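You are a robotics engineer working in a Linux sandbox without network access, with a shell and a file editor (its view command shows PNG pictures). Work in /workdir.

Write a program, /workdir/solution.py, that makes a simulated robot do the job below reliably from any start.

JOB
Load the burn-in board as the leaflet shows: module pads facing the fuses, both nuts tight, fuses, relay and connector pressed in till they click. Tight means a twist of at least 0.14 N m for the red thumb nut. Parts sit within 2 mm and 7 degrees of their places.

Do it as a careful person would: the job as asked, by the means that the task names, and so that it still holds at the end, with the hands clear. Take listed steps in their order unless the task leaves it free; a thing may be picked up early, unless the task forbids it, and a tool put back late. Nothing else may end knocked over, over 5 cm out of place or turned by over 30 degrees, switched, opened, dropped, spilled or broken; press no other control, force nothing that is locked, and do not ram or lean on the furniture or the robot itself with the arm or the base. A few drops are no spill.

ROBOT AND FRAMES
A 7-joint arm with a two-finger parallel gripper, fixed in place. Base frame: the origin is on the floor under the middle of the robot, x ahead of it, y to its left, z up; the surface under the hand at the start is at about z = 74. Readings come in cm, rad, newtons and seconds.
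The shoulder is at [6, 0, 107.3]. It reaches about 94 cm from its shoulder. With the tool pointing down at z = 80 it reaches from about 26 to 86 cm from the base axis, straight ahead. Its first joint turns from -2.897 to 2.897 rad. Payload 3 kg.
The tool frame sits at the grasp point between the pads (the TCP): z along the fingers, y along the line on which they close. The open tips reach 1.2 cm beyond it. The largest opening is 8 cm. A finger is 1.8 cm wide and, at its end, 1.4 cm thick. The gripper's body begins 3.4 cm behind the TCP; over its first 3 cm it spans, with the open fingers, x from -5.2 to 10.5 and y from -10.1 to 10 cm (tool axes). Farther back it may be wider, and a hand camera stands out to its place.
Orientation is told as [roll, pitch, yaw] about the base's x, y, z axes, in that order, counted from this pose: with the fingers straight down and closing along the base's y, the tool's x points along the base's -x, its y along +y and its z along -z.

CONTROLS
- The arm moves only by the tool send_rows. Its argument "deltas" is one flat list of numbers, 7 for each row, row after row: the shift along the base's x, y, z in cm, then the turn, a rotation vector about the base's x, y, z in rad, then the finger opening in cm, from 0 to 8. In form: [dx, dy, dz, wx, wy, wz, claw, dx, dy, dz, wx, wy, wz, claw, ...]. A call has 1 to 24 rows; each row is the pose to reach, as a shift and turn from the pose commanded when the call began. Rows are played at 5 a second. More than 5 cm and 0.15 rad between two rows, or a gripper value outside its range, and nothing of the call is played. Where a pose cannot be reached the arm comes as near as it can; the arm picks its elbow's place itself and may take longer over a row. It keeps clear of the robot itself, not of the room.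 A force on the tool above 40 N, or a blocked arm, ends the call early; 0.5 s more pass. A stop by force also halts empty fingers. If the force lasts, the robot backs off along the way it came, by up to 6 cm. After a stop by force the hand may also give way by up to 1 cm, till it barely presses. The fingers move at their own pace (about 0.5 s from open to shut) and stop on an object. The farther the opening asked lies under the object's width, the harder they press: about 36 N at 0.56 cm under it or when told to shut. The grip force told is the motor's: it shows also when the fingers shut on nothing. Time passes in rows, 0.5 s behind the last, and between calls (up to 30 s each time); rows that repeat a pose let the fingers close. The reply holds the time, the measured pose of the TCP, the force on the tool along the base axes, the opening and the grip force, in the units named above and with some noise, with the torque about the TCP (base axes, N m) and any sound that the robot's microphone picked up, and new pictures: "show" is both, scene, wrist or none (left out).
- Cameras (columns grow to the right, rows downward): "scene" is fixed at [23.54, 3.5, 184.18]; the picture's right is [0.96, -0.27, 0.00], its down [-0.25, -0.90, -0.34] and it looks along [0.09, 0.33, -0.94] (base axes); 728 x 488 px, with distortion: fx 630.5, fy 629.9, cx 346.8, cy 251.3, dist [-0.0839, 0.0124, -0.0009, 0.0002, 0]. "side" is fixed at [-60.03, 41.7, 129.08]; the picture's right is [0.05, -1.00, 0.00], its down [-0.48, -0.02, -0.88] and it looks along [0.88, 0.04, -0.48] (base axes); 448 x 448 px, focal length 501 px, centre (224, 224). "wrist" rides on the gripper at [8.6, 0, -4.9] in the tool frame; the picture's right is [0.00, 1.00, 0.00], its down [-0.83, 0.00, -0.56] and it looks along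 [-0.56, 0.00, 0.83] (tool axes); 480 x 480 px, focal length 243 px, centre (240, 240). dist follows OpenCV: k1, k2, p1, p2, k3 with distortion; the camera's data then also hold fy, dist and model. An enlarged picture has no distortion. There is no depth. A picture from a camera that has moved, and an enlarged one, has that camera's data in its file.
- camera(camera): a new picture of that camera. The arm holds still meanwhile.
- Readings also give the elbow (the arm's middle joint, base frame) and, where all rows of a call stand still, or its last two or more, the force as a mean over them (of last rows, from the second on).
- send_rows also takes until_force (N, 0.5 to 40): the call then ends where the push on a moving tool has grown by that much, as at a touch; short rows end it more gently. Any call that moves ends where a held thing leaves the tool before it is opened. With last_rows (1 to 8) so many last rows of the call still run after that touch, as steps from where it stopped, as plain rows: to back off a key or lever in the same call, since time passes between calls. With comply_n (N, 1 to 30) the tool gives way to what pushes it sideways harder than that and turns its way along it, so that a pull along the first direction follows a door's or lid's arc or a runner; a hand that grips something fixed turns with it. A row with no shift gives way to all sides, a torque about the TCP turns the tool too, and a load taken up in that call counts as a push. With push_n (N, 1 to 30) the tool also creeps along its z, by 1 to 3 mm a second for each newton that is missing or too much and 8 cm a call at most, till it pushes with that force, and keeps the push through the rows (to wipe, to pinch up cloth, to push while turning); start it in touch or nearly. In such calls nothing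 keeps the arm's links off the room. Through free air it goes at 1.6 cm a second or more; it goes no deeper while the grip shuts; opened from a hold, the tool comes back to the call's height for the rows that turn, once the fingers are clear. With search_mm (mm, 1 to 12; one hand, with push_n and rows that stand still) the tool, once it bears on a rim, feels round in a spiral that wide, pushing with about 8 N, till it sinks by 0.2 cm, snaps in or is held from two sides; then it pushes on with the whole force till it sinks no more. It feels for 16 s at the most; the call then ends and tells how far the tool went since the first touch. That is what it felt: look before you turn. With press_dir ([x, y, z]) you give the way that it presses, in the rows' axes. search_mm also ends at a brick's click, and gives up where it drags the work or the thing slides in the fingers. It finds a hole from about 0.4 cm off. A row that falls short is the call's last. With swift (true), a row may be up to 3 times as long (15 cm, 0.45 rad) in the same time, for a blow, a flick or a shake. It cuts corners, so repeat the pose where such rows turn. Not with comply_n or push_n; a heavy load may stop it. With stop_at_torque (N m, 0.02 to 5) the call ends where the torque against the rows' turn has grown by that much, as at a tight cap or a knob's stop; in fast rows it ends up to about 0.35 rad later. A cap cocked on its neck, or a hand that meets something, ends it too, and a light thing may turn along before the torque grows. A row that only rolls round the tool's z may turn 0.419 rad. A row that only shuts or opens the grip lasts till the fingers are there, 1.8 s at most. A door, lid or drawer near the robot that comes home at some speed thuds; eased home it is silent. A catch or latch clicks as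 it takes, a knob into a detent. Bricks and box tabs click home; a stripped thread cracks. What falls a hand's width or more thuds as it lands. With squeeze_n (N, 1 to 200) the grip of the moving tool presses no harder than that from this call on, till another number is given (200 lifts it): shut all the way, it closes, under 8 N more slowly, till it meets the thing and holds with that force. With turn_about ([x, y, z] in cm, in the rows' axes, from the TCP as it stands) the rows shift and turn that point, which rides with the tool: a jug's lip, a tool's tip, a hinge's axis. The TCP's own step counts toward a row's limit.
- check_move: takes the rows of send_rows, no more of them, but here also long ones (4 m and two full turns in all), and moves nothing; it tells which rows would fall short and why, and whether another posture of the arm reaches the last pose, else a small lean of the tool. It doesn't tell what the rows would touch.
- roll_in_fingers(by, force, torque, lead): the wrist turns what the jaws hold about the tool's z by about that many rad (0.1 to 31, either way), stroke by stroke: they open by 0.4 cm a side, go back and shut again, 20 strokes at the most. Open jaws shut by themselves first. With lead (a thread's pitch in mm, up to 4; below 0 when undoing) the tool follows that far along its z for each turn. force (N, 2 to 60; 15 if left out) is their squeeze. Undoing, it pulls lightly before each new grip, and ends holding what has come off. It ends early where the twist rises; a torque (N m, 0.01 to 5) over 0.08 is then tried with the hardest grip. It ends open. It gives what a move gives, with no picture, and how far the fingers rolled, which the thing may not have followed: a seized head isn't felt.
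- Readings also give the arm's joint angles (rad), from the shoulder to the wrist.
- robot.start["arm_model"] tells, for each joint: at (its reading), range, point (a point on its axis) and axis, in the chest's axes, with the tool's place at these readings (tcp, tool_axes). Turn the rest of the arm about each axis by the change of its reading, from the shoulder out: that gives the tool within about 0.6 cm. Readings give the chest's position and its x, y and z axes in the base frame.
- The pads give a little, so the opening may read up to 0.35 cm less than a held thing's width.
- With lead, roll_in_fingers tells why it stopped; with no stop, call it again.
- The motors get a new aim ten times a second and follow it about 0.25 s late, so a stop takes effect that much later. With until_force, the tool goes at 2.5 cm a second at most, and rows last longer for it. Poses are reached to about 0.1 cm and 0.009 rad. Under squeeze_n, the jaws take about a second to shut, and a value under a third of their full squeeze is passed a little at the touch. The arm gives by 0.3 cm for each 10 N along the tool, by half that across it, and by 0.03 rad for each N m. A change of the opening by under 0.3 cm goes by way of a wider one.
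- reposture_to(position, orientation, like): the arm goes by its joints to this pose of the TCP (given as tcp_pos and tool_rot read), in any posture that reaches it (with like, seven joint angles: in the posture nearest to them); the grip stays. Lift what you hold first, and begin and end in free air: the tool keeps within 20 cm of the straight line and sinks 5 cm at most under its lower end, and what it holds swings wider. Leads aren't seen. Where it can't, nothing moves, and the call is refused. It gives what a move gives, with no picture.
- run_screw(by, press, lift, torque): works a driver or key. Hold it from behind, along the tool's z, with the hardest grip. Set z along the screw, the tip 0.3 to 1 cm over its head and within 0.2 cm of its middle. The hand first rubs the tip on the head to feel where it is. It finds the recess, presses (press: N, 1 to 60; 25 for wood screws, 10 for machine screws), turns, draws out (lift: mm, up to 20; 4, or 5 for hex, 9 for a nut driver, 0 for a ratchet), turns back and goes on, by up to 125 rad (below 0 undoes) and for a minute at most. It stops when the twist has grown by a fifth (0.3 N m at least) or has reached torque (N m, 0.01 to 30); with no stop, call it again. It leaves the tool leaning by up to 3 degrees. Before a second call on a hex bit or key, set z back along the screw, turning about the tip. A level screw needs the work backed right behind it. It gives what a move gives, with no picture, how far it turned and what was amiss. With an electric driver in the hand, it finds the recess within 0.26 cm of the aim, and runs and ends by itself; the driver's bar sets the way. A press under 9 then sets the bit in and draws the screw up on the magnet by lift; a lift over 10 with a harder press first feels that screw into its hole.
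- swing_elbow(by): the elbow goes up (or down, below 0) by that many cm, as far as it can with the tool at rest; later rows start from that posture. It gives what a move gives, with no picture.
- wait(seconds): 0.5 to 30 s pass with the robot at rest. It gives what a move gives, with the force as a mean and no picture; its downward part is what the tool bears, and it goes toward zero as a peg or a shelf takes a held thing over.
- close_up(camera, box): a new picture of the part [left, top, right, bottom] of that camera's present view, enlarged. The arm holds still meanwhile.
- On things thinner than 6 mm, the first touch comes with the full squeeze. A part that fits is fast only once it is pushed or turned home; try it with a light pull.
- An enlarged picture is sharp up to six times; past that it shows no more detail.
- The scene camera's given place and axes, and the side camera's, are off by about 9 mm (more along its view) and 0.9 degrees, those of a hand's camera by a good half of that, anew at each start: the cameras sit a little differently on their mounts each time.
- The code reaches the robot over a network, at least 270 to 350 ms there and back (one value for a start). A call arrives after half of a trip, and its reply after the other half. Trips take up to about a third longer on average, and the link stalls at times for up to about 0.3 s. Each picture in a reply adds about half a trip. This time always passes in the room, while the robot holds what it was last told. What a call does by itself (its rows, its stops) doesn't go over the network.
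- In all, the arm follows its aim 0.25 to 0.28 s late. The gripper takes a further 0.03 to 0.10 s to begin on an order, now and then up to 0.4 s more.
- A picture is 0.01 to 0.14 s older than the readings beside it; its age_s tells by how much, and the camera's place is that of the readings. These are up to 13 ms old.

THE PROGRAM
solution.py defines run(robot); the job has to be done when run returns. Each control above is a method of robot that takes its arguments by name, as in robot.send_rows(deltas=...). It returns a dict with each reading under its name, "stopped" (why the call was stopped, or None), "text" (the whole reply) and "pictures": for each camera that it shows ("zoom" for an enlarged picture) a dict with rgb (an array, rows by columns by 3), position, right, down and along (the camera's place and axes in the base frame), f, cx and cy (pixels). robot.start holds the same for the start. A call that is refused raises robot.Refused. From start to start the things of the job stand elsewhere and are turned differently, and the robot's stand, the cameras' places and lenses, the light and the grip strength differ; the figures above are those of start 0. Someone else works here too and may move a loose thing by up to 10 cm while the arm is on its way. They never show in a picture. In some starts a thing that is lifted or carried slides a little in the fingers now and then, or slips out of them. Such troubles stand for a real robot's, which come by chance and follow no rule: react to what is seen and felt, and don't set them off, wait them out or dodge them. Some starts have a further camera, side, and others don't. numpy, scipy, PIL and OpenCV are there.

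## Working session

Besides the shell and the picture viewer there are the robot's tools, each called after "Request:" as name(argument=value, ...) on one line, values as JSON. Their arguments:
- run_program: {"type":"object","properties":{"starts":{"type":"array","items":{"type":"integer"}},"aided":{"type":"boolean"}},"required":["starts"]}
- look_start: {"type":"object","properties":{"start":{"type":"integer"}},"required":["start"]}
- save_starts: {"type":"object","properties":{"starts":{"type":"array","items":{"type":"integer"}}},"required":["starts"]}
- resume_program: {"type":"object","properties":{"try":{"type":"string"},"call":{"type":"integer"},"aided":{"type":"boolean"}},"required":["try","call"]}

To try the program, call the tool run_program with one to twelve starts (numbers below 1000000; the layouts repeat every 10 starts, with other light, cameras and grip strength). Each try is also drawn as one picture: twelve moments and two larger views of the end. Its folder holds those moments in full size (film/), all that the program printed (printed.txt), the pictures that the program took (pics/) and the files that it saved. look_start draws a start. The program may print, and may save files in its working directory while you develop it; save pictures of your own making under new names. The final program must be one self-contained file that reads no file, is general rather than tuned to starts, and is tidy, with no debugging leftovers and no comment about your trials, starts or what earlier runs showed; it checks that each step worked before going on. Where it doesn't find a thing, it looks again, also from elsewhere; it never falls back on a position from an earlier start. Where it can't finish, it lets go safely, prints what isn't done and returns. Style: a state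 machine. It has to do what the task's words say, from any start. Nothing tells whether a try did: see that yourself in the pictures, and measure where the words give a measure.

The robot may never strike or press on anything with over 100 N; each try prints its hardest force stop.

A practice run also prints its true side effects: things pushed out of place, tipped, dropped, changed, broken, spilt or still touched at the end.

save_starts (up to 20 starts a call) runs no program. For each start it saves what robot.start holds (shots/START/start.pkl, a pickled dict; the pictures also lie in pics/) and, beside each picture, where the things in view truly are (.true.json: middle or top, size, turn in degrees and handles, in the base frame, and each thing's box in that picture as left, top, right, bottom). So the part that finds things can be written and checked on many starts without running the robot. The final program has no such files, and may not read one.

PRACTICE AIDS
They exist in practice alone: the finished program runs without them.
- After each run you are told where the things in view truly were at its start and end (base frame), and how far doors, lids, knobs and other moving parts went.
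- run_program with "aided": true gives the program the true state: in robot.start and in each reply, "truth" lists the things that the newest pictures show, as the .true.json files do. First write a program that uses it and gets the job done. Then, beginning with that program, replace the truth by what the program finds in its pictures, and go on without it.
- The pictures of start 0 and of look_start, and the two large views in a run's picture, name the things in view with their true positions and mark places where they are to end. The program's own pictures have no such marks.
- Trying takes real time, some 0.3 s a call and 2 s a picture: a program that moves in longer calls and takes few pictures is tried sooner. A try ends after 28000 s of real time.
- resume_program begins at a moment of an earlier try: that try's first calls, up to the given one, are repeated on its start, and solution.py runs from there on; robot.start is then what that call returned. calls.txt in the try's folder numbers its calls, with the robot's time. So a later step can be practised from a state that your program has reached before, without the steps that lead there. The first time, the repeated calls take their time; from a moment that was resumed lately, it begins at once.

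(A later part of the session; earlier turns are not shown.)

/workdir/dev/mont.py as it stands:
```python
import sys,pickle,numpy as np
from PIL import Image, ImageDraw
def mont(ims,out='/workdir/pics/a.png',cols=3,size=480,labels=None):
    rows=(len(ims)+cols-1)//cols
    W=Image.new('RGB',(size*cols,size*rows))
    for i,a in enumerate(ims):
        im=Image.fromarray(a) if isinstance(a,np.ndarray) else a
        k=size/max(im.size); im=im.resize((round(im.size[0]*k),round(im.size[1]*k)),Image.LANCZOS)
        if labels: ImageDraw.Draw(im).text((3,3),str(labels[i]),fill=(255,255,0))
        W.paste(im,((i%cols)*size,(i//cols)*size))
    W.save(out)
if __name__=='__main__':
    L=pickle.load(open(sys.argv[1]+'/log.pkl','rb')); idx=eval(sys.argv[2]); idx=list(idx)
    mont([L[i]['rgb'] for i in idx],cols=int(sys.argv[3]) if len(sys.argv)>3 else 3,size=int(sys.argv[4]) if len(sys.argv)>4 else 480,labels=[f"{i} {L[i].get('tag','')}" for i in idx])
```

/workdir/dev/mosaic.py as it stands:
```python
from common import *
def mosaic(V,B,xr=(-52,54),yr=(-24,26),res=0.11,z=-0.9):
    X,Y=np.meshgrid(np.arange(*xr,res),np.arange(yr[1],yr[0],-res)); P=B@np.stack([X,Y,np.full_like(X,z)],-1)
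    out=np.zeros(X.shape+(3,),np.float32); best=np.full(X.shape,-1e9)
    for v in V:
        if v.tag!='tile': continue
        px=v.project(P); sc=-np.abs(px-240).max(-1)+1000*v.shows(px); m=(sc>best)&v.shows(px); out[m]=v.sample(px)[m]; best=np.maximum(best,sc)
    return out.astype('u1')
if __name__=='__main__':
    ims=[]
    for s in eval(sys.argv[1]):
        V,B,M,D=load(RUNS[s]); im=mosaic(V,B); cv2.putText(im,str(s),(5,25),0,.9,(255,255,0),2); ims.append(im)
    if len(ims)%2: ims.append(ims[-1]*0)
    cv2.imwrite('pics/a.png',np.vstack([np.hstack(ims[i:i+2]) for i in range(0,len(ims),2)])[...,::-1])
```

```bash
cd /workdir; cat src/30_vision.py
```

```text
# -------------------------------------------------------------------------------------- vision

# Hue, its half width (both in degrees) and the least saturation of each paint.
PAINTS = {"red": (2, 15, 0.4), "orange": (27, 12, 0.4), "yellow": (50, 13, 0.42), "green": (132, 32, 0.26),
          "blue": (219, 18, 0.38), "purple": (278, 28, 0.26)}
ALIKE = {"dark green": ("green", "black"), "black": ("dark green",), "white": ("metal", "cream"), "metal": ("white",)}


class Colours:
    """Tells how well pixels match a named colour, from 0 to 1."""

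    def __init__(self, rgb):
        red, green, blue = np.moveaxis(np.asarray(rgb, np.float32), -1, 0)
        self.value = np.maximum(np.maximum(red, green), blue)
        self.warmth = red - (green + blue) / 2
        self.chroma, self.hue = cv2.cartToPolar(self.warmth, (green - blue) * np.float32(0.866), angleInDegrees=True)
        self.saturation = self.chroma / (self.value + 10)

    def like(self, colour):
        if colour in PAINTS:
            hue, width, least = PAINTS[colour]
            off = np.abs(np.abs(self.hue - (hue + 180) % 360) - 180)
            return ramp(off, width + 3, width - 3) * ramp(self.saturation, least - 0.07, least + 0.07)
        if colour == "black":
            return ramp(self.value, 125, 70) * ramp(self.chroma, 30, 18)
        if colour == "dark green":
            return np.maximum(self.like("green"), ramp(self.value, 85, 55) * ramp(self.chroma, 30, 18))
        if colour in ("white", "metal"):
            return ramp(self.value, 70, 200) * ramp(self.saturation, 0.3, 0.2) * ramp(self.warmth, -14, -2)
        if colour == "cream":
            return ramp(self.value, 70, 130) * ramp(self.warmth, -5, 12)
        return np.zeros(self.value.shape, np.float32)


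class View:
    """A picture and the camera that took it; `mount` corrects the place that was told."""

    def __init__(self, picture, told=None, mount=None, gain=1.0):
        axes = np.array([picture["right"], picture["down"], picture["along"]]).T
        self.told = told or Pose(picture["position"], Rotation.from_matrix(axes).as_matrix())
        self.pose = self.told @ (mount or Pose())
        self.focal = np.array([picture["f"], picture.get("fy", picture["f"])])
        self.centre = np.array([picture["cx"], picture["cy"]]) - 0.5
        self.bend = np.array(picture.get("dist", (0, 0)))[:2]
        self.rgb = (picture["rgb"] * gain).astype(np.float32)
        self.size = np.array(self.rgb.shape[1::-1])
        self.wide = self.focal[0] < 0.6 * self.size[0]
        self.blockers = []

    def project(self, points, pose=None):
        local = (pose or self.pose).inv @ points
        flat = local[..., :2] / np.maximum(local[..., 2:], 1e-3)
        if self.bend.any():
            square = np.minimum((flat ** 2).sum(-1, keepdims=True), 1.0)
            flat = flat * (1 + self.bend[0] * square + self.bend[1] * square ** 2)
        return flat * self.focal + self.centre

    def rays(self, pixels):
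        flat = (np.atleast_2d(pixels) - self.centre) / self.focal
        return unit(np.c_[flat, np.ones(len(flat))] @ self.pose.rot.T)

    def at_height(self, pixel, z):
        ray = self.rays(pixel)[0]
        return self.pose.pos + ray * (z - self.pose.pos[2]) / min(ray[2], -1e-3)

    def scale(self, point):
        """Pixels per cm at a point."""
        return self.focal[0] / max((self.pose.inv @ point)[2], 1.0)

    def shows(self, pixels, margin=0):
        return ((pixels >= margin) & (pixels <= self.size - 1 - margin)).all(-1)

    def sample(self, pixels):
        return cv2.remap(self.rgb, pixels.astype(np.float32), None, cv2.INTER_LINEAR,
                         borderMode=cv2.BORDER_REPLICATE)

    def cast(self, things, pixels):
        """The distance and colour of what each pixel should show of the (shape, pose) things."""
        rays = self.rays(pixels)
        nearest, colours = np.full(len(rays), np.inf), np.full(len(rays), "", object)
        for shape, pose in things:
            distance, colour = shape.cast(pose.inv @ self.pose.pos, rays @ pose.rot)
            first = distance < nearest
            nearest[first], colours[first] = distance[first], colour[first]
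        return nearest, colours


Outline = namedtuple("Outline", "edges fractions points normals offsets weights expected")


def find_outline(view, shape, pose, reach, others=()):
    """Pair points on the shape's visible outline with the colour edges within reach (cm) of them."""
    scale = view.scale(pose @ shape.middle)
    spacing = max(4 / scale, shape.radius / 40)
    edges, fractions = shape.contour(pose.inv @ view.pose.pos, spacing)
    points = shape.on_edges(edges, fractions)
    pixels = view.project(pose @ points)
    seen = view.shows(pixels, 6)
    edges, fractions, points, pixels = edges[seen], fractions[seen], points[seen], pixels[seen]
    tangents = unit(view.project(pose @ shape.on_edges(edges, fractions + 0.01)) - pixels)
    normals = np.c_[-tangents[:, 1], tangents[:, 0]]

    distance = np.linalg.norm(pose @ points - view.pose.pos, axis=1)
    blockers = [*others, *view.blockers]
    things = [(shape, pose), *blockers]
    near_a, side_a = view.cast(things, pixels - 1.5 * normals)
    near_b, side_b = view.cast(things, pixels + 1.5 * normals)
    seen = (side_a != side_b) & (np.maximum(near_a, near_b) > distance - 0.15)
    for side in (-4, 0, 4):
        seen &= view.cast(blockers, pixels + side * normals)[0] > distance - 0.05
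    edges, fractions, points, pixels, normals, side_a, side_b = (
        values[seen] for values in (edges, fractions, points, pixels, normals, side_a, side_b))
    if not seen.any():
        return Outline(edges, fractions, points, normals, np.zeros(0), np.zeros(0), 0)

    span, depth = int(np.ceil(max(reach * scale, 2))), 3
    steps = np.arange(-span - depth, span + depth + 1)
    profile = view.sample(pixels[:, None] + steps[:, None] * normals[:, None])
    colours = Colours(profile)
    match = np.zeros(profile.shape[:2], np.float32)
    for colour in {*side_a, *side_b}:
        sign = (side_a == colour).astype(np.float32) - (side_b == colour)
        match += sign[:, None] * colours.like(colour)
    drop = cv2.filter2D(match, -1, np.float32([[1] * depth + [0] + [-1] * depth]) / depth)
    slope = np.linalg.norm(np.gradient(profile, axis=1), axis=2)
    shiny = (side_a == "metal") | (side_b == "metal")
    drop[shiny] = np.maximum(drop[shiny], np.minimum(slope[shiny] / 40, 0.5))
    merit = np.minimum(drop, 1) * np.minimum(slope / 25, 1) ** 0.5 * (1 - 0.3 * (steps / (span + depth)) ** 2)
    best = merit[:, depth:-depth].argmax(1) + depth
    rows = np.arange(len(best))
    window = best[:, None] + np.arange(-2, 3)
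    mass = slope[rows[:, None], window] ** 2 + 1e-6
    shift = (mass * steps[window]).sum(1) / mass.sum(1)
    offsets = (pixels * normals).sum(1) + shift
    weights = ramp(merit[rows, best], 0.08, 0.4)
    return Outline(edges, fractions, points, normals, offsets, weights, len(points))


def misfit(view, outline, pose, camera=None):
    """The signed distances, in cm at the thing, between a posed outline and its edges."""
    pixels = view.project(pose @ outline.points, camera)
    return ((pixels * outline.normals).sum(1) - outline.offsets) / view.scale(pose.pos)


def solve(residuals, count, weights, softness):
    """A few robust Gauss-Newton steps on `count` unknowns that start at zero."""
    x = np.zeros(count)
    for _ in range(3):
        now = residuals(x)
        slopes = np.array([residuals(x + step) - now for step in np.eye(count) * 1e-4]).T / 1e-4
        weighted = slopes.T * (weights / (1 + (now / softness) ** 2))
        x = x - np.linalg.solve(weighted @ slopes + 1e-2 * np.eye(count), weighted @ now)
    return x


FREE = np.eye(6)
LEVEL = FREE[[0, 1, 2, 5]]
SLIDING = FREE[[0, 1, 5]]
ROCKING = FREE[[0, 1, 3, 4, 5]]


def fit(views, shape, pose, freedom=FREE, reaches=(0.3, 0.2, 0.12, 0.07, 0.05), others=()):
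    """Refine a pose along the given freedoms; also gives the share of the outline that agrees."""
    share = 0.0
    for reach in reaches:
        outlines = [find_outline(view, shape, pose, reach, others) for view in views]
        weights = np.concatenate([outline.weights for outline in outlines])
        if weights.sum() < 8:
            return pose, 0.0

        def residuals(x, start=pose, outlines=outlines):
            moved = start.nudged(x @ freedom)
            return np.concatenate([misfit(view, line, moved) for view, line in zip(views, outlines)])

        x = solve(residuals, len(freedom), weights, reach / 3)
        slack = max(0.035, 1.2 / min(view.scale(pose.pos) for view in views))
        share = float(np.mean((np.abs(residuals(x)) < slack) & (weights > 0.2)))
        pose = pose.nudged(x @ freedom)
    return pose, share


class Plan:
    """A picture redrawn as seen from above on a level plane, `half` cm to each side of a point.

    The colours that the `known` things account for are left out of its maps.
    """

    def __init__(self, view, middle, half, density, known=()):
        self.eye, self.middle, self.density = view.pose.pos, np.asarray(middle, float), density
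        self.radius = int(half * density)
        steps = np.arange(-self.radius, self.radius + 1) / density
        self.points = self.middle + np.stack([*np.meshgrid(steps, steps), np.zeros((len(steps),) * 2)], -1)
        pixels = view.project(self.points)
        self.seen = view.shows(pixels)
        self.colours = Colours(view.sample(pixels))
        self.taken = [(None if shape is LEAFLET else piece.colour, hull) for shape, pose in known
                      if np.linalg.norm((pose @ shape.middle - self.middle)[:2]) < 1.5 * half + shape.radius + 4
                      for piece, hull in zip(shape.pieces, self.hulls(shape, pose, self.radius))]
        self.taken += [(None, hull) for thing in view.blockers for hull in self.hulls(*thing, self.radius)]

    def map(self, colour):
        taken = np.zeros(self.seen.shape, np.uint8)
        for own, hull in self.taken:
            if own in (None, colour, *ALIKE.get(colour, ())):
                cv2.fillConvexPoly(taken, hull, 1, shift=3)
        taken = cv2.dilate(taken, np.ones((2 * round(0.12 * self.density) + 1,) * 2, np.uint8))
        return self.colours.like(colour) * (self.seen & (taken == 0))

    def hulls(self, shape, pose, radius):
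        """The outlines of a thing's pieces, in eighths of a cell, where the middle is at `radius`."""
        rays = pose @ shape.points - self.eye
        flat = self.eye + rays * (self.middle[2] - self.eye[2]) / np.minimum(rays[:, 2:], -1e-2)
        cells = np.round(((flat - self.middle)[:, :2] * self.density + radius) * 8).astype(np.int32)
        return [cv2.convexHull(corners) for corners in np.split(cells, shape.splits)]

    def paint(self, shape, pose, radius):
        """The colour numbers (from 1) that a thing shows within `radius` cells of the middle."""
        labels = np.zeros((2 * radius + 1,) * 2, np.uint8)
        from_below = (pose.inv @ self.eye)[2] < shape.middle[2]
        hulls = list(zip(shape.pieces, self.hulls(shape, pose, radius)))
        for piece, hull in sorted(hulls, key=lambda item: item[0].low, reverse=bool(from_below)):
            cv2.fillConvexPoly(labels, hull, shape.colours.index(piece.colour) + 1 if piece.colour else 0, shift=3)
        return labels


def search(view, shape, guesses, slack, known=()):
    """Slide each guessed pose by up to `slack` cm till its colours match; (score, pose), best first."""
    middle = guesses[0] @ shape.middle
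    density = float(np.clip(24 / shape.radius, 3, 14))
    slant = np.linalg.norm(middle - view.pose.pos) / (view.pose.pos[2] - middle[2])
    radius = int((shape.radius * np.clip(slant, 1, 2) * 1.1 + 0.4) * density)
    plan = Plan(view, middle, radius / density + slack, density, known)
    size, shifts = cv2.getOptimalDFTSize(2 * plan.radius + 1), 2 * (plan.radius - radius) + 1

    def spectrum(image):
        return cv2.dft(cv2.copyMakeBorder(image.astype(np.float32), 0, size - len(image), 0, size - len(image), 0))

    maps = [spectrum(plan.map(colour)) for colour in shape.colours]
    margin = np.ones((2 * max(2, round(0.22 * density)) + 1,) * 2, np.uint8)
    found = []
    for guess in guesses:
        labels = plan.paint(shape, guess, radius)
        total, weights = np.zeros((size, size), np.float32), 1e-6
        for number, seen in enumerate(maps, 1):
            inside = (labels == number).astype(np.uint8)
            count = cv2.countNonZero(inside)
            if count >= 8:
                around = cv2.dilate(inside, margin) - inside
                template = (inside / count - around / max(cv2.countNonZero(around), 1)) * count ** 0.5
                total += cv2.mulSpectrums(seen, spectrum(template), 0, conjB=True)
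                weights += count ** 0.5
        scores = cv2.idft(total, flags=cv2.DFT_REAL_OUTPUT | cv2.DFT_SCALE)[:shifts, :shifts] / weights
        _, score, _, cell = cv2.minMaxLoc(scores)
        found.append((score, guess.shifted(np.r_[(np.array(cell) + radius - plan.radius) / density, 0])))
    return sorted(found, key=lambda item: -item[0])


Patch = namedtuple("Patch", "middle area size yaw")


def blobs(plan, colour):
    """The patches of a colour, largest first."""
    mask = (cv2.GaussianBlur(plan.map(colour), None, 0.15 * plan.density) > 0.4).astype(np.uint8)
    thin = 2 * round(0.2 * plan.density) + 1
    mask = cv2.morphologyEx(mask, cv2.MORPH_OPEN, cv2.getStructuringElement(cv2.MORPH_ELLIPSE, (thin, thin)))
    patches = []
    for contour in cv2.findContours(mask, cv2.RETR_EXTERNAL, cv2.CHAIN_APPROX_SIMPLE)[0]:
        middle, size, angle = cv2.minAreaRect(contour)
        patches.append(Patch(plan.middle + np.r_[(np.array(middle) - plan.radius) / plan.density, 0],
                             cv2.contourArea(contour) / plan.density ** 2, np.array(size) / plan.density, angle * DEG))
    return sorted(patches, key=lambda patch: -patch.area)


def spot_board(view):
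    """The best (score, pose) for the board in a wide picture."""
    below = np.r_[np.clip(view.at_height(view.centre, TABLE_GUESS)[:2], -60, 60), TABLE_GUESS + BOARD_HEIGHT]
    best = (0.0, None)
    for patch in [patch for patch in blobs(Plan(view, below, 90, 3), "green") if 60 < patch.area < 700][:2]:
        guesses = [flat_pose(*patch.middle, yaw) for yaw in np.arange(0, 360, 5) * DEG]
        best = max(best, search(view, BOARD, guesses, 6)[0], key=lambda item: item[0])
    return best


def calibrate(views, board):
    """The hand camera's mounting error and the board's pose, from several views of the board."""
    outlines, used = [], []
    for view in views:
        guesses = [board.nudged(np.r_[0, 0, 0, 0, 0, yaw]) for yaw in np.arange(-4, 5, 2) * DEG]
        pose, _ = fit([view], BOARD, search(view, BOARD, guesses, 2.5)[0][1], LEVEL, (0.6, 0.4, 0.25))
        pose, share = fit([view], BOARD, pose, FREE, (0.25, 0.15, 0.1))
        if share > 0.5:
            outlines.append(find_outline(view, BOARD, pose, 0.1))
            used.append(view)
    if len(used) < len(views) - 1:
        return None

    def residuals(x):
        pose = board.nudged(x[6:] @ LEVEL)
        misfits = [misfit(view, line, pose, view.told @ Pose().nudged(x[:6])) * line.weights
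                   for view, line in zip(used, outlines)]
        return np.concatenate([*misfits, [0.5 * (pose.pos[2] - BOARD_HEIGHT - TABLE_GUESS)]])

    result = least_squares(residuals, np.zeros(10), loss="soft_l1", f_scale=0.03)
    if np.median(np.abs(result.fun)) > 0.04:
        return None
    return Pose().nudged(result.x[:6]), board.nudged(result.x[6:] @ LEVEL)
```

```bash
cd /workdir; cat src/35_world.py src/40_arm.py
```

```text
# --------------------------------------------------------------------------------------- world

TABLE_COLOUR = np.array([128, 143, 150])


class Terrain:
    """How high the things stand over each spot of the table."""

    CELL = 0.1
    CORNER, SIZE = np.array([-75, -35]), np.array([1500, 800])

    def __init__(self, table, things, heights=None):
        self.table = table
        self.heights = np.zeros(self.SIZE, np.float32) if heights is None else heights.copy()
        self.widened = {}
        for shape, pose in things:
            self._add(shape, table.inv @ pose)

    def _cells(self, points):
        return np.clip(np.round((points[..., :2] - self.CORNER) / self.CELL).astype(int), 0, self.SIZE - 1)

    def _add(self, shape, pose):
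        for index, corners in enumerate(shape.corners):
            cells = self._cells(pose @ corners)
            (x0, y0), (x1, y1) = cells.min(0), cells.max(0) + 1
            spots = np.moveaxis(np.mgrid[x0:x1, y0:y1], 0, -1) * self.CELL + self.CORNER
            origins = pose.inv @ np.concatenate([spots, np.full((*spots.shape[:2], 1), 100)], -1)
            patch = self.heights[x0:x1, y0:y1]
            np.maximum(patch, 100 - shape.entry(index, origins, -pose.rot[2]), out=patch)

    def heights_within(self, margin):
        if margin not in self.widened:
            size = 2 * round(margin / self.CELL) + 1
            disc = cv2.getStructuringElement(cv2.MORPH_ELLIPSE, (size, size))
            self.widened[margin] = cv2.dilate(self.heights, disc)
        return self.widened[margin]

    def intrusion(self, points, margin):
        """How far the points would have to rise to lie over all that is within margin of them."""
        local = self.table.inv @ points
        return float((self.heights_within(margin)[tuple(self._cells(local).T)] - local[:, 2]).max())

    def floor(self, point):
        """The point on the surface that a small part would rest on there."""
        x, y = self._cells(self.table.inv @ point)
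        patch = self.heights[max(x - 8, 0):x + 9, max(y - 8, 0):y + 9]
        return np.r_[point[:2], self.table.pos[2] + np.median(patch)]


class Part:
    """One of the parts: where it is, the close views that show it there, and whether it is set in."""

    def __init__(self, kind, pose):
        self.kind, self.pose = kind, pose
        self.views = []
        self.installed = False

    @property
    def middle(self):
        return self.pose @ self.kind.shape.middle


class World:
    """All that is known to be on the table."""

    def __init__(self, board):
        self.board = board
        self.fixtures = {}
        self.clutter = []
        self.parts = []
        self.ground = None

    @property
    def table(self):
        return self.board.raised(-BOARD_HEIGHT)

    def things(self, but=None):
        parts = [(part.kind.shape, part.pose) for part in self.parts if part is not but]
        return [(BOARD, self.board), *self.fixtures.values(), *parts]

    def terrain(self, but=None):
        parts = [(part.kind.shape, part.pose) for part in self.parts if part is not but]
        return Terrain(self.table, parts + self.clutter, self.ground.heights)

    def missing(self, kind):
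        return kind.count - sum(part.kind is kind for part in self.parts)

    def find_fixtures(self, views):
        """Place the trays and the leaflet; tells whether all were seen."""
        for name, shape, usual in FIXTURES:
            guess = self.board @ usual
            guesses = [guess.nudged(np.r_[0, 0, 0, 0, 0, yaw]) for yaw in np.arange(-24, 25, 2) * DEG]
            starts = [search(view, shape, guesses, 10)[0][1] for view in views if view.wide]
            fits = [fit(views, shape, start, SLIDING, (2, 1, 0.5, 0.25, 0.12)) for start in starts]
            pose, share = max(fits, key=lambda result: result[1])
            self.shares = getattr(self, "shares", []) + [[round(f[1], 2) for f in fits]]
            if share > 0.25:
                self.fixtures[name] = (shape, pose)
        self.ground = Terrain(self.table, [(BOARD, self.board), *self.fixtures.values()])
        return len(self.fixtures) == len(FIXTURES)

    def unexplained(self, view, colours):
        """For each colour the patches of it in a view that none of the known things accounts for."""
        middle = view.at_height(view.size / 2, self.table.pos[2] + 1)
        scale = view.scale(middle)
        plan = Plan(view, middle, min(0.7 * view.size[0] / scale, 60), min(scale, 10), self.things())
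        return {colour: blobs(plan, colour) for colour in colours}

    def best_poses(self, kind, rests, view, point, slack, count, known):
        """The few best (score, pose) of a part resting near a point, each in another rest or yaw."""
        floor = self.ground.floor(point)
        step = min(15 * DEG, 0.7 / kind.shape.radius)
        guesses = [kind.resting(turn(EZ * yaw) @ rest, floor) for rest in rests for yaw in kind.yaws(rest, step)]
        best = []
        for score, pose in search(view, kind.shape, guesses, slack, known):
            if all(kind.difference(pose, other)[1] > 0.5 for _, other in best):
                best.append((score, pose))
                if len(best) == count:
                    break
        return best

    def put_down(self, kind, pose):
        """The pose moved up or down onto the surface under it."""
        return kind.resting(pose.rot, self.ground.floor(pose @ kind.shape.middle))

    def sightings(self, view, kinds, rests, freedom):
        """(merit, part) for each way to explain a patch of colour in a view as a missing part."""
        kinds = [kind for kind in kinds if self.missing(kind) and view.wide == (kind is PLATE)]
        patches = self.unexplained(view, {cue for kind in kinds for cue in kind.cues}) if kinds else {}
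        known = self.things()
        for kind in kinds:
            radius, tried = kind.shape.radius, []
            for patch in (patch for cue in kind.cues for patch in patches[cue]):
                if not (radius ** 2 / 14 < patch.area < 8 * radius ** 2 and view.shows(view.project(patch.middle), 15)
                        and all(np.linalg.norm(patch.middle - other) > 0.6 * radius for other in tried)):
                    continue
                tried.append(patch.middle)
                poses = self.best_poses(kind, kind.rests[:rests], view, patch.middle, 0.8 + 0.5 * radius, 3, known)
                for score, pose in poses:
                    if score > max(0.5 * kind.contrast, 0.8 * poses[0][0]):
                        pose, share = fit([view], kind.shape, self.put_down(kind, pose), freedom,
                                          (0.5, 0.25, 0.12), known)
                        yield score * share / kind.contrast, Part(kind, pose)

    def find_parts(self, views):
        """Add the missing parts that the views show: first those that plainly rest as usual."""
        for kinds, rests, freedom, least in (([PLATE], 1, FREE, 0.3), (KINDS, 1, SLIDING, 0.62),
                                             (KINDS, None, SLIDING, 0.5), (KINDS, None, ROCKING, 0.35)):
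            found = [sighting for view in views for sighting in self.sightings(view, kinds, rests, freedom)]
            for merit, part in sorted(found, key=lambda sighting: -sighting[0]):
                part.merit = merit
                if merit > least and self.missing(part.kind) and not any(self.overlap(part, old) for old in self.parts):
                    if part.kind is PLATE:
                        part.pose = fit(views, PLATE.shape, part.pose, FREE, (1, 0.5, 0.25, 0.12), self.things())[0]
                    self.parts.append(part)
            self.found = getattr(self, "found", []) + [(m, p.kind, p.pose) for m, p in found]

    @staticmethod
    def overlap(a, b):
        if np.linalg.norm(a.middle - b.middle) > a.kind.shape.radius + b.kind.shape.radius:
            return False
        a, b = sorted((a, b), key=lambda part: part.kind.shape.radius)
        return np.mean(b.kind.shape.distance(b.pose.inv @ a.pose @ a.kind.points) < 0.15) > 0.2

    def find_clutter(self, views):
        """Keep the fingers off whatever else is brightly coloured, such as leads."""
        self.clutter = []
        for view in (view for view in views if not view.wide):
            for patches in self.unexplained(view, PAINTS).values():
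                for patch in (patch for patch in patches if patch.area > 1.5):
                    shape = Shape(box("", 0, 0, *(patch.size + 0.6), -1, 0.3))
                    self.clutter.append((shape, flat_pose(*patch.middle, patch.yaw)))


# ----------------------------------------------------------------------------------------- arm

TOOL_DOWN = np.diag([-1.0, 1.0, -1.0])
TIP = 1.2  # from the TCP to the finger tips
CAMERA = Pose((8.6, 0, -4.96), np.array([(0, 1, 0), (-0.8268, 0, -0.5625), (-0.5625, 0, 0.8268)]).T)
CAMERA_FOCAL, CAMERA_SIZE = 242.6, 480
ROW_SHIFT, ROW_TURN, ROWS_A_CALL = 4.5, 0.14, 20
TWIST_MIDDLE = 0.785  # the middle of the last joint's range, as a yaw counted from the arm's own heading


def tool_rotation(yaw, lean=(0, 0, 0)):
    return turn(lean) @ turn(EZ * yaw) @ TOOL_DOWN


def lean_and_yaw(rot):
    lean = align(-EZ, rot[:, 2])
    return turn_vector(lean), heading((lean.T @ rot @ TOOL_DOWN)[:, 0])


def nearest_turn(angle, near):
    return near + (angle - near + np.pi) % (2 * np.pi) - np.pi


class Kinematics:
    """The arm's joints, to tell beforehand whether and how a pose can be reached."""

    def __init__(self, start):
        model = start["arm_model"]
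        chest = Pose(start["chest position"], np.array(start["chest axes"]).T)
        self.zero, self.limits = np.array(model["at"]), np.array(model["range"])
        self.points, self.axes = chest @ model["point"], unit(np.array(model["axis"]) @ chest.rot.T)
        self.tool = chest @ Pose(model["tcp"], np.array(model["tool_axes"]).T)
        self.shoulder = self.points[0]

    def forward(self, joints):
        """The tool's pose, and a point on and the direction of each joint's axis."""
        moved, points, axes = Pose(), [], []
        for angle, point, axis in zip(joints - self.zero, self.points, self.axes):
            points.append(moved @ point)
            axes.append(moved.rot @ axis)
            rot = turn(axis * angle)
            moved = moved @ Pose(point - rot @ point, rot)
        return moved @ self.tool, np.array(points), np.array(axes)

    def azimuth(self, point):
        return heading(point - self.shoulder)

    def distance(self, point):
        return float(np.linalg.norm((point - self.shoulder)[:2]))

    def solve(self, pose, margin=0.08):
        """Joint angles for a pose, with the elbow up and clear of the limits, or None."""
        azimuth = self.azimuth(pose.pos - 20 * pose.rot[:, 2])
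        twist = nearest_turn(lean_and_yaw(pose.rot)[1] - azimuth, TWIST_MIDDLE)
        low, high = self.limits[:, 0] + margin, self.limits[:, 1] - margin
        joints = np.clip([azimuth, 0.5, 0, 2.0, 0, 0.6, -twist], low, high)
        weight = np.array([1, 1, 1, 30, 30, 30])
        ease = np.array([1, 1, 0.3, 1, 1, 1, 1])
        for _ in range(25):
            tool, points, axes = self.forward(joints)
            error = tool.step_to(pose) * weight
            if np.linalg.norm(error) < 0.05:
                return joints
            slopes = np.c_[np.cross(axes, tool.pos - points), axes].T * weight[:, None] * ease
            step = ease * (slopes.T @ np.linalg.solve(slopes @ slopes.T + 2 * np.eye(6), error))
            joints = np.clip(joints + step / max(1, np.abs(step).max() / 0.4), low, high)
        return None


class Arm:
    """Moves and pictures, in absolute poses."""

    def __init__(self, robot):
        self.robot = robot
        self.reading = robot.start
        self.kinematics = Kinematics(robot.start)
        self.aim = self.pose
        self.opening = min(self.width, 8.0)
        self.mount = Pose()
        self.gain = 1.0
        self.camera_offsets = []

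    @property
    def pose(self):
        rot = Rotation.from_euler("xyz", self.reading["tool_rot"]).as_matrix()
        return Pose(self.reading["tcp_pos"], rot @ TOOL_DOWN)

    @property
    def width(self):
        return self.reading["width"]

    @property
    def force(self):
        return np.array(self.reading.get("mean force", self.reading["ft_force"]))

    def call(self, control, **arguments):
        """Run a control that leaves the tool at a place of its own choosing."""
        self.reading = getattr(self.robot, control)(**arguments)
        self.aim = self.pose
        return self.reading

    def play(self, poses, **options):
        """Send poses as rows; gives the reason for a stop, or None."""
        for first in range(0, len(poses), ROWS_A_CALL):
            rows = poses[first:first + ROWS_A_CALL]
            deltas = [float(value) for pose in rows for value in (*self.aim.step_to(pose), self.opening)]
            self.call("send_rows", deltas=deltas, **options)
            if self.reading["stopped"]:
                return self.reading["stopped"]
            if "push_n" not in options:
                self.aim = rows[-1]
        return None

    def line(self, goal, pace=ROW_SHIFT, **options):
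        """Go straight from the commanded pose to a goal, by `pace` cm a row."""
        step = self.aim.step_to(goal)
        count = int(max(np.linalg.norm(step[:3]) / pace, np.linalg.norm(step[3:]) / ROW_TURN)) + 1
        return self.play([self.aim.nudged(step * row / count) for row in range(1, count + 1)], **options)

    def through(self, waypoints):
        """Go through free air by way of (position, lean, yaw) waypoints, the yaws being unwrapped."""
        poses = []
        for start, end in zip(waypoints, waypoints[1:]):
            shift, lean, yaw = (np.asarray(b) - a for a, b in zip(start, end))
            rows = max(np.linalg.norm(shift) / ROW_SHIFT, (np.linalg.norm(lean) + abs(yaw)) / ROW_TURN)
            count = int(np.ceil(rows - 0.02))
            poses += [Pose(start[0] + shift * t, tool_rotation(start[2] + yaw * t, start[1] + lean * t))
                      for t in np.arange(1, count + 1) / max(count, 1)]
        stopped = self.play(poses)
        lag = self.aim.step_to(self.pose)
        self.aim = self.aim.nudged(lag * (0.3 if np.linalg.norm(lag[:3]) < 1 else 1))
        return stopped

    def waypoint(self, pose, joints):
        """A pose as a waypoint, with the yaw on the turn that these joint angles give it."""
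        lean, yaw = lean_and_yaw(pose.rot)
        return pose.pos, lean, nearest_turn(yaw, self.kinematics.azimuth(pose.pos) - joints[6])

    def settle(self, goal, tolerance=0.05, tries=4):
        """Work off the joints' stiction until the tool stands over the goal."""
        for _ in range(tries):
            error = self.pose.step_to(goal)
            twisted = np.linalg.norm(error[3:]) > 0.009
            if np.linalg.norm(error[:2]) < tolerance and abs(error[2]) < 3 * tolerance and not twisted:
                break
            self.play([self.aim.nudged(error * np.repeat([0.7, 0.7 * twisted], 3))])

    def grip(self, opening, **options):
        self.opening = float(np.clip(opening, 0, 8))
        return self.play([self.aim] * 2, **options)

    def look(self, point=None, half=None):
        """A picture from the hand, enlarged to show `half` cm to each side of a point."""
        held = self.pose @ CAMERA
        if point is None:
            picture = self.robot.camera(camera="wrist")["pictures"]["wrist"]
        else:
            local = (held @ self.mount).inv @ point
            scale = CAMERA_FOCAL / max(local[2], 3.0)
            size = np.clip(half * scale, CAMERA_SIZE / 12, CAMERA_SIZE / 2)
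            middle = np.clip(CAMERA_SIZE / 2 + local[:2] * scale, size, CAMERA_SIZE - size)
            corners = [float(value) for value in (*(middle - size), *(middle + size))]
            picture = self.robot.close_up(camera="wrist", box=corners)["pictures"]["zoom"]
        # The tool's reading and the camera's place have errors of their own: take the mean.
        difference = held.step_to(View(picture).told)
        self.camera_offsets.append(np.r_[difference[:3], 0, 0, 0])
        told = held.nudged((difference - np.mean(self.camera_offsets, axis=0)) / 2)
        view = View(picture, told, self.mount, self.gain)
        view.blockers = [(fingers(self.width), self.pose)]
        return view
```

```bash
cd /workdir; cat dev/common.py dev/rec.py dev/build.py dev/t10.py
```

```text
import sys,pickle,glob,numpy as np,cv2
sys.path.insert(0,'/workdir/dev')
from mont import mont
for _f in sorted(glob.glob('/workdir/src/*.py')): exec(compile(open(_f).read(),_f,'exec'),globals())
np.set_printoptions(precision=3,suppress=True,linewidth=160)
def draw(view,things,reach=None,col=(255,0,255)):
    im=np.clip(view.rgb,0,255).astype('u1').copy()
    for shape,pose in things:
        o=find_outline(view,shape,pose,reach or 0.05)
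        for p,w in zip(view.project(pose@o.points),o.weights): cv2.circle(im,tuple(int(round(a*8)) for a in p),6,col if w>0.2 else (0,255,255),-1,cv2.LINE_AA,3)
    return im
def pfit(views_poses,make,params,free,reaches=(0.3,0.2,0.1,0.07,0.05,0.05),freedom=LEVEL):
    """views_poses: list of [views,pose]; fits named params and poses"""
    params=dict(params); nf=len(freedom)
    for reach in reaches:
        shape=make(**params)
        O=[[find_outline(v,shape,p,reach) for v in vs] for vs,p in views_poses]
        w=np.concatenate([o.weights for os in O for o in os])
        def res(x):
            s=make(**{**params,**{k:params[k]+x[i] for i,k in enumerate(free)}}); out=[]
            for j,((vs,p),os) in enumerate(zip(views_poses,O)):
                q=p.nudged(x[len(free)+nf*j:len(free)+nf*j+nf]@freedom)
                out+=[misfit(v,o._replace(points=s.on_edges(o.edges,o.fractions)),q) for v,o in zip(vs,os)]
            return np.concatenate(out)
        x=solve(res,len(free)+nf*len(views_poses),w,reach/3); r=res(x)
        for i,k in enumerate(free): params[k]+=x[i]
        for j,vp in enumerate(views_poses): vp[1]=vp[1].nudged(x[len(free)+nf*j:len(free)+nf*j+nf]@freedom)
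    print({k:round(float(params[k]),3) for k in free},'med',np.median(abs(r[w>.2])).round(4),'share',np.mean((abs(r)<.035)&(w>.2)).round(2),[(p.pos,round(heading(p.rot[:,0])/DEG,2)) for _,p in views_poses][:3])
    return params
import inspect
def defaults(f): return {k:v.default for k,v in inspect.signature(f).parameters.items()}

def load(run):
    D=pickle.load(open(glob.glob(f'/workdir/runs/{run}*/log.pkl')[0],'rb')); V=[]
    mount=Pose(*D['mount'])
    import json
    J=[json.load(open(f)) for f in sorted(glob.glob(f'/workdir/runs/{run}*/pics/*.json')) if '/000_' not in f]
    for c,j in zip(D['L'],J):
        if len(J)==len(D['L']): c['told']=(j['position'],Rotation.from_matrix(np.array([j['right'],j['down'],j['along']]).T).as_matrix())
        v=View(dict(rgb=c['rgb'],right=EX,down=EY,along=EZ,position=(0,0,0),f=c['f'],cx=c['c'][0]+.5,cy=c['c'][1]+.5),Pose(*c['told']),mount)
        v.tag=c['tag']; v.tool=Pose(*c['tool']); v.width=c['width']; v.blockers=[(fingers(c['width']),v.tool)]; V.append(v)
    B=Pose(*D['board'])
    if run in RUNS.values():
        import os
        f=f'/workdir/dev/cal_{run}.pkl'
        if not os.path.exists(f):
            m,b=calibrate([v for v in V if v.tag=='cal'],B); pickle.dump((m.pos,m.rot,b.pos,b.rot),open(f,'wb'))
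        a=pickle.load(open(f,'rb')); mount=Pose(*a[:2]); B=Pose(*a[2:])
        for v in V: v.pose=v.told@mount
        pl=Plan(V[0],B@(0,-1,-1.42),20,3); q=B.inv@pl.points; m=pl.seen&(np.abs(q[...,1]+1)>11)&(np.abs(q[...,1]+1)<17)&(np.abs(q[...,0])<14)
        g=TABLE_COLOUR/np.median(V[0].sample(V[0].project(pl.points))[m],0)
        for v in V: v.rgb=(v.rgb*g).astype('f4')
    return V,B,mount,D
RUNS={s:('009' if s in(2,3) else '010')+f'_start{s}' for s in range(10)}
def true_board(B):
    yaw=round(heading(B.rot[:,0])/(np.pi/4))*np.pi/4; R=turn(EZ*yaw); p=R@np.round(R.T@B.pos); return flat_pose(p[0],p[1],75.42,yaw)

def world(s):
    V,B,M,D=load(RUNS[s]); W=World(B); d=pickle.load(open(f'/workdir/dev/world{s}.pkl','rb'))
    W.fixtures={n:(sh,Pose(*d['fix'][n])) for n,sh,_ in FIXTURES}; W.ground=Terrain(W.table,[(BOARD,B),*W.fixtures.values()])
    W.parts=[Part(KINDS[k],Pose(p,r)) for k,p,r in d['parts']]; W.clutter=[(Shape(Piece(*c)),Pose(p,r)) for c,p,r in d['clutter']]
    return W,V
def truth(s):
    import json
    T={}
    for f in glob.glob(f'/workdir/shots/{s}/pics/*true.json')+glob.glob(f'/workdir/shots/{s+10}/pics/*true.json'):
        for t in json.load(open(f))['things']: T[tuple(t['centre'])]=t
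    return list(T.values())
def crop(v,things,point,half=2.6,size=240,reach=.12,others=()):
    u=v.project(point); h=half*v.scale(point); k=size/(2*h)
    im=np.clip(cv2.warpAffine(v.rgb,np.array([[k,0,size/2-k*u[0]],[0,k,size/2-k*u[1]]]),(size,size),flags=cv2.INTER_CUBIC),0,255).astype('u1')
    for sh,p in things:
        o=find_outline(v,sh,p,reach,others)
        if not o.expected: continue
        for q,w,r in zip((v.project(p@o.points)-u)*k+size/2,o.weights,misfit(v,o,p)): cv2.circle(im,tuple(int(round(a*8)) for a in q),9,(255,0,255) if w>.2 and abs(r)<max(.035,1.2/v.scale(point)) else (0,255,255),-1,cv2.LINE_AA,3)
    return im
import pickle,time
LOG=[]
def facing(point, rot, distance):
    return Pose(point - rot @ (CAMERA @ (unit(np.array([0, -0.1, 1])) * distance)), rot)
def run(robot):
    arm=Arm(robot); kin=arm.kinematics
    def go(pose):
        j=kin.solve(pose)
        if j is None: print('no ik',pose.pos); return False
        st=arm.through([arm.waypoint(arm.aim,np.array(arm.reading['joint angles'])),arm.waypoint(pose,j)])
        if st: print('stopped',st)
        return True
    def look(tag,*a):
        v=arm.look(*a); LOG.append(dict(tag=tag,rgb=v.rgb.astype('u1'),told=(v.told.pos,v.told.rot),f=v.focal[0],c=v.centre,tool=(arm.pose.pos,arm.pose.rot),width=arm.width)); return v
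    t0=time.time()
    found=[spot_board(View(robot.start['pictures'][n])) for n in ('scene',)]
    score,board=max(found,key=lambda a:a[0]); print('start',score,board.pos,heading(board.rot[:,0])/DEG)
    ahead=heading(board.rot[:,1])
    def rot(yaw,pitch=0,roll=0): return tool_rotation(ahead+yaw)@turn([roll,pitch,0])
    go(facing(board.pos,rot(0,0.2),45))
    score,board=spot_board(look('first')); print('wrist',score,board.pos,heading(board.rot[:,0])/DEG)
    ahead=heading(board.rot[:,1])
    views=[]
    for yaw,pitch,roll,eye in ((0,.55,0,(0,0,30)),(-1.4,0,0,(-14,-3,24)),(0,0,0,(-16,-14,28)),(0,0,-.5,(0,-10,26)),(0,0,0,(0,-9,17)),(0,0,.5,(0,-10,26)),(0,0,0,(16,-14,28)),(1.4,0,0,(14,-3,24))):
        R=rot(yaw,pitch,roll)
        if go(Pose(board@eye-R@CAMERA.pos,R)): views.append(look('cal',board.pos,16))
    r=calibrate(views,board)
    if r: arm.mount,board=r; print('cal',Pose().step_to(arm.mount).round(4),board.pos,heading(board.rot[:,0])/DEG)
    else: print('cal failed')
    for x in (-25,27):
        R=rot(0,0.25); eye=board@(x,-7,45)
        go(Pose(eye-R@CAMERA.pos,R)); look('wide')
        for dx in (-12.5,12.5):
            for y in (-10,12): look('tile',board@(x+dx,y,-1),16)
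    print('t',time.time()-t0,arm.reading['clock'])
    pickle.dump(dict(L=LOG,board=(board.pos,board.rot),mount=(arm.mount.pos,arm.mount.rot)),open('log.pkl','wb'))
import sys,glob
s=''.join(open(f).read() for f in sorted(glob.glob('/workdir/src/*.py'))).rstrip()+'\n'
for f in sys.argv[1:]: s+='\n\n'+open(f).read()
compile(s,'solution.py','exec'); open('/workdir/solution.py','w').write(s)
from common import *
import time,json,os
from mosaic import mosaic
def truth(s):
    T={}
    for f in glob.glob(f'shots/{s}/pics/*true.json')+glob.glob(f'shots/{s+10}/pics/*true.json'):
        for t in json.load(open(f))['things']: T[tuple(t['centre'])]=t
    return list(T.values())
ims=[]
for s in eval(sys.argv[1]):
    V,B,M,D=load(RUNS[s]); V=[v for v in V if v.tag in('wide','tile')]; W=World(B); t=time.time()
    ok=W.find_fixtures(V); t1=time.time(); W.find_parts(V); t2=time.time(); W.find_clutter(V)
    print(s,W.shares,[((B.inv@p).pos[:2].round(1).tolist()) for _,p in W.fixtures.values()],'t',round(t1-t,1),round(t2-t1,1),'missing',[k.name for k in KINDS if W.missing(k)],'clutter',len(W.clutter))
    T=truth(s); out=[]
    for p in sorted(W.parts,key=lambda p:KINDS.index(p.kind)):
        t=min(T,key=lambda t:np.linalg.norm(t['centre']-p.middle)); e=np.linalg.norm(t['centre']-p.middle)
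        out.append(f"{p.kind.name[:3]}:{p.merit:.2f}"+(f"/e{e:.1f}" if .2<e<3 else '')+('L' if p.pose.rot[2,2]<.9 else ''))
    print('   ',' '.join(out))
    rej=[(m,k.name[:4],(B.inv@p).pos[:2].round().tolist()) for m,k,p in W.found if not any(W.overlap(Part(k,p),q) for q in W.parts)]
    print('    best false:',[(round(m,2),n,p) for m,n,p in sorted(rej,reverse=True)[:3]])
    rej=[(m/q.merit,k.name[:4],q.kind.name[:4],round(float(k.difference(p,q.pose)[1]),1)) for m,k,p in W.found for q in W.parts if W.overlap(Part(k,p),q) and (q.kind is not k or k.difference(p,q.pose)[1]>.5)]
    print('    rivals:',[(round(r[0],2),*r[1:]) for r in sorted(rej,reverse=True)[:4]])
    pickle.dump(dict(fix={n:(p.pos,p.rot) for n,(_,p) in W.fixtures.items()},parts=[(KINDS.index(p.kind),p.pose.pos,p.pose.rot) for p in W.parts],clutter=[(sh.pieces,p.pos,p.rot) if 0 else (tuple(sh.pieces[0]),p.pos,p.rot) for sh,p in W.clutter]),open(f'dev/world{s}.pkl','wb'))
    h=W.terrain().heights[230:1290,110:610].T[::-1]; ims.append(cv2.applyColorMap(np.clip(h*60,0,255).astype('u1'),cv2.COLORMAP_TURBO)[...,::-1])
if len(ims)%2: ims.append(ims[-1]*0)
cv2.imwrite('pics/a.png',cv2.resize(np.vstack([np.hstack(ims[i:i+2]) for i in range(0,len(ims),2)])[...,::-1],None,fx=.7,fy=.7,interpolation=cv2.INTER_AREA))
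```

```bash
cd /workdir; cat dev/t12.py dev/mosaic.py dev/mont.py; (time python3 dev/t10.py "[0,1,2,3]") 2>&1 | tail -30
```

```text
from common import *
ims=[]
for s in (6,8,2,4):
    V,B,M,D=load(RUNS[s]); g=B@FIXTURES[2][2]
    for v in [v for v in V if v.tag in('wide',)]:
        guesses=[g.nudged(np.r_[0,0,0,0,0,y]) for y in np.arange(-24,25,2)*DEG]; sc,p=search(v,LEAFLET,guesses,10)[0]; q=B.inv@p; print(s,sc,q.pos,heading(q.rot[:,0])/DEG)
        ims+=[draw(v,[(LEAFLET,p)]),np.dstack([Colours(v.rgb).like('cream')*255]*3).astype('u1')]
mont(ims,cols=8,size=240)
from common import *
def mosaic(V,B,xr=(-52,54),yr=(-24,26),res=0.11,z=-0.9):
    X,Y=np.meshgrid(np.arange(*xr,res),np.arange(yr[1],yr[0],-res)); P=B@np.stack([X,Y,np.full_like(X,z)],-1)
    out=np.zeros(X.shape+(3,),np.float32); best=np.full(X.shape,-1e9)
    for v in V:
        if v.tag!='tile': continue
        px=v.project(P); sc=-np.abs(px-240).max(-1)+1000*v.shows(px); m=(sc>best)&v.shows(px); out[m]=v.sample(px)[m]; best=np.maximum(best,sc)
    return out.astype('u1')
if __name__=='__main__':
    ims=[]
    for s in eval(sys.argv[1]):
        V,B,M,D=load(RUNS[s]); im=mosaic(V,B); cv2.putText(im,str(s),(5,25),0,.9,(255,255,0),2); ims.append(im)
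    if len(ims)%2: ims.append(ims[-1]*0)
    cv2.imwrite('pics/a.png',np.vstack([np.hstack(ims[i:i+2]) for i in range(0,len(ims),2)])[...,::-1])
import sys,pickle,numpy as np
from PIL import Image, ImageDraw
def mont(ims,out='/workdir/pics/a.png',cols=3,size=480,labels=None):
    rows=(len(ims)+cols-1)//cols
    W=Image.new('RGB',(size*cols,size*rows))
    for i,a in enumerate(ims):
        im=Image.fromarray(a) if isinstance(a,np.ndarray) else a
        k=size/max(im.size); im=im.resize((round(im.size[0]*k),round(im.size[1]*k)),Image.LANCZOS)
        if labels: ImageDraw.Draw(im).text((3,3),str(labels[i]),fill=(255,255,0))
        W.paste(im,((i%cols)*size,(i//cols)*size))
    W.save(out)
if __name__=='__main__':
    L=pickle.load(open(sys.argv[1]+'/log.pkl','rb')); idx=eval(sys.argv[2]); idx=list(idx)
    mont([L[i]['rgb'] for i in idx],cols=int(sys.argv[3]) if len(sys.argv)>3 else 3,size=int(sys.argv[4]) if len(sys.argv)>4 else 480,labels=[f"{i} {L[i].get('tag','')}" for i in idx])
0 [[0.96, 0.35], [0.15, 0.61], [0.07, 0.85]] [[-25.5, -1.5], [28.8, -1.5], [4.5, 16.7]] t 1.9 5.7 missing [] clutter 10
    pla:0.98 mod:1.00 mod:0.85 mod:0.78 mod:0.78 mod:0.70 mod:0.64 hoo:1.03 hoo:0.99 hoo:0.99 hoo:0.94 hoo:0.89 hoo:0.80 nut:0.91 nut:0.73 pur:0.84L ora:0.93L red:1.16L rel:0.99 con:1.00
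    best false: [(0.31, 'conn', [-43.0, 11.0]), (0.27, 'red ', [-45.0, 26.0]), (0.25, 'red ', [-42.0, 22.0])]
    rivals: [(0.73, 'hood', 'modu', 0.0), (0.67, 'purp', 'purp', 3.1), (0.67, 'hood', 'modu', 0.0), (0.64, 'hood', 'modu', 0.0)]
1 [[0.98, 0.7], [0.12, 0.82], [0.08, 0.11]] [[-25.5, -1.5], [28.8, -1.5]] t 1.9 8.0 missing [] clutter 13
    pla:1.03/e0.3 mod:1.11 mod:0.97 mod:0.94 mod:0.86 mod:0.73 mod:0.69 hoo:1.06 hoo:1.06 hoo:1.05 hoo:1.03 hoo:0.99 hoo:0.89 nut:0.98 nut:0.78 pur:0.92L ora:0.88L red:0.91L rel:0.47 con:0.78L
    best false: [(0.37, 'conn', [-8.0, 20.0]), (0.36, 'conn', [-44.0, 11.0]), (0.35, 'conn', [-5.0, 21.0])]
    rivals: [(0.75, 'rela', 'rela', 1.4), (0.61, 'rela', 'rela', 1.3), (0.61, 'rela', 'rela', 1.3), (0.57, 'hood', 'modu', 0.0)]
2 [[0.97, 0.37], [0.12, 0.56], [0.52, 0.21]] [[-25.5, -1.5], [28.8, -1.5], [-0.9, 18.3]] t 1.9 5.2 missing [] clutter 9
    pla:0.97 mod:1.00 mod:0.90 mod:0.83 mod:0.80 mod:0.74 mod:0.67 hoo:1.00 hoo:0.94 hoo:0.91 hoo:0.90 hoo:0.85 hoo:0.83 nut:0.73 nut:0.67 pur:0.90L ora:0.95L red:0.98L rel:1.04 con:0.79
    best false: [(0.3, 'hood', [21.0, 22.0]), (0.3, 'red ', [-45.0, 26.0]), (0.28, 'red ', [-42.0, 27.0])]
    rivals: [(0.86, 'purp', 'purp', 3.1), (0.85, 'purp', 'purp', 3.1), (0.63, 'oran', 'oran', 3.1), (0.55, 'hood', 'modu', 0.0)]
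3 [[0.96, 0.32], [0.12, 0.9], [0.41, 0.88]] [[-25.5, -1.5], [29.0, -1.3], [6.8, 17.5]] t 2.3 6.5 missing [] clutter 8
    pla:0.96 mod:0.95 mod:0.82 mod:0.72 mod:0.72 mod:0.68 mod:0.66 hoo:1.03 hoo:1.02 hoo:0.97 hoo:0.96 hoo:0.73 hoo:1.04L nut:0.94 nut:0.56 pur:1.04L ora:0.97L red:0.68L rel:1.02 con:0.88
    best false: [(0.31, 'nut', [-44.0, 23.0]), (0.31, 'hood', [37.0, 5.0]), (0.31, 'conn', [-43.0, 11.0])]
    rivals: [(0.92, 'nut', 'nut', 1.6), (0.89, 'nut', 'nut', 1.6), (0.88, 'red ', 'red ', 1.6), (0.84, 'red ', 'red ', 1.6)]

real	0m37.028s
user	0m37.247s
sys	0m0.448s
```

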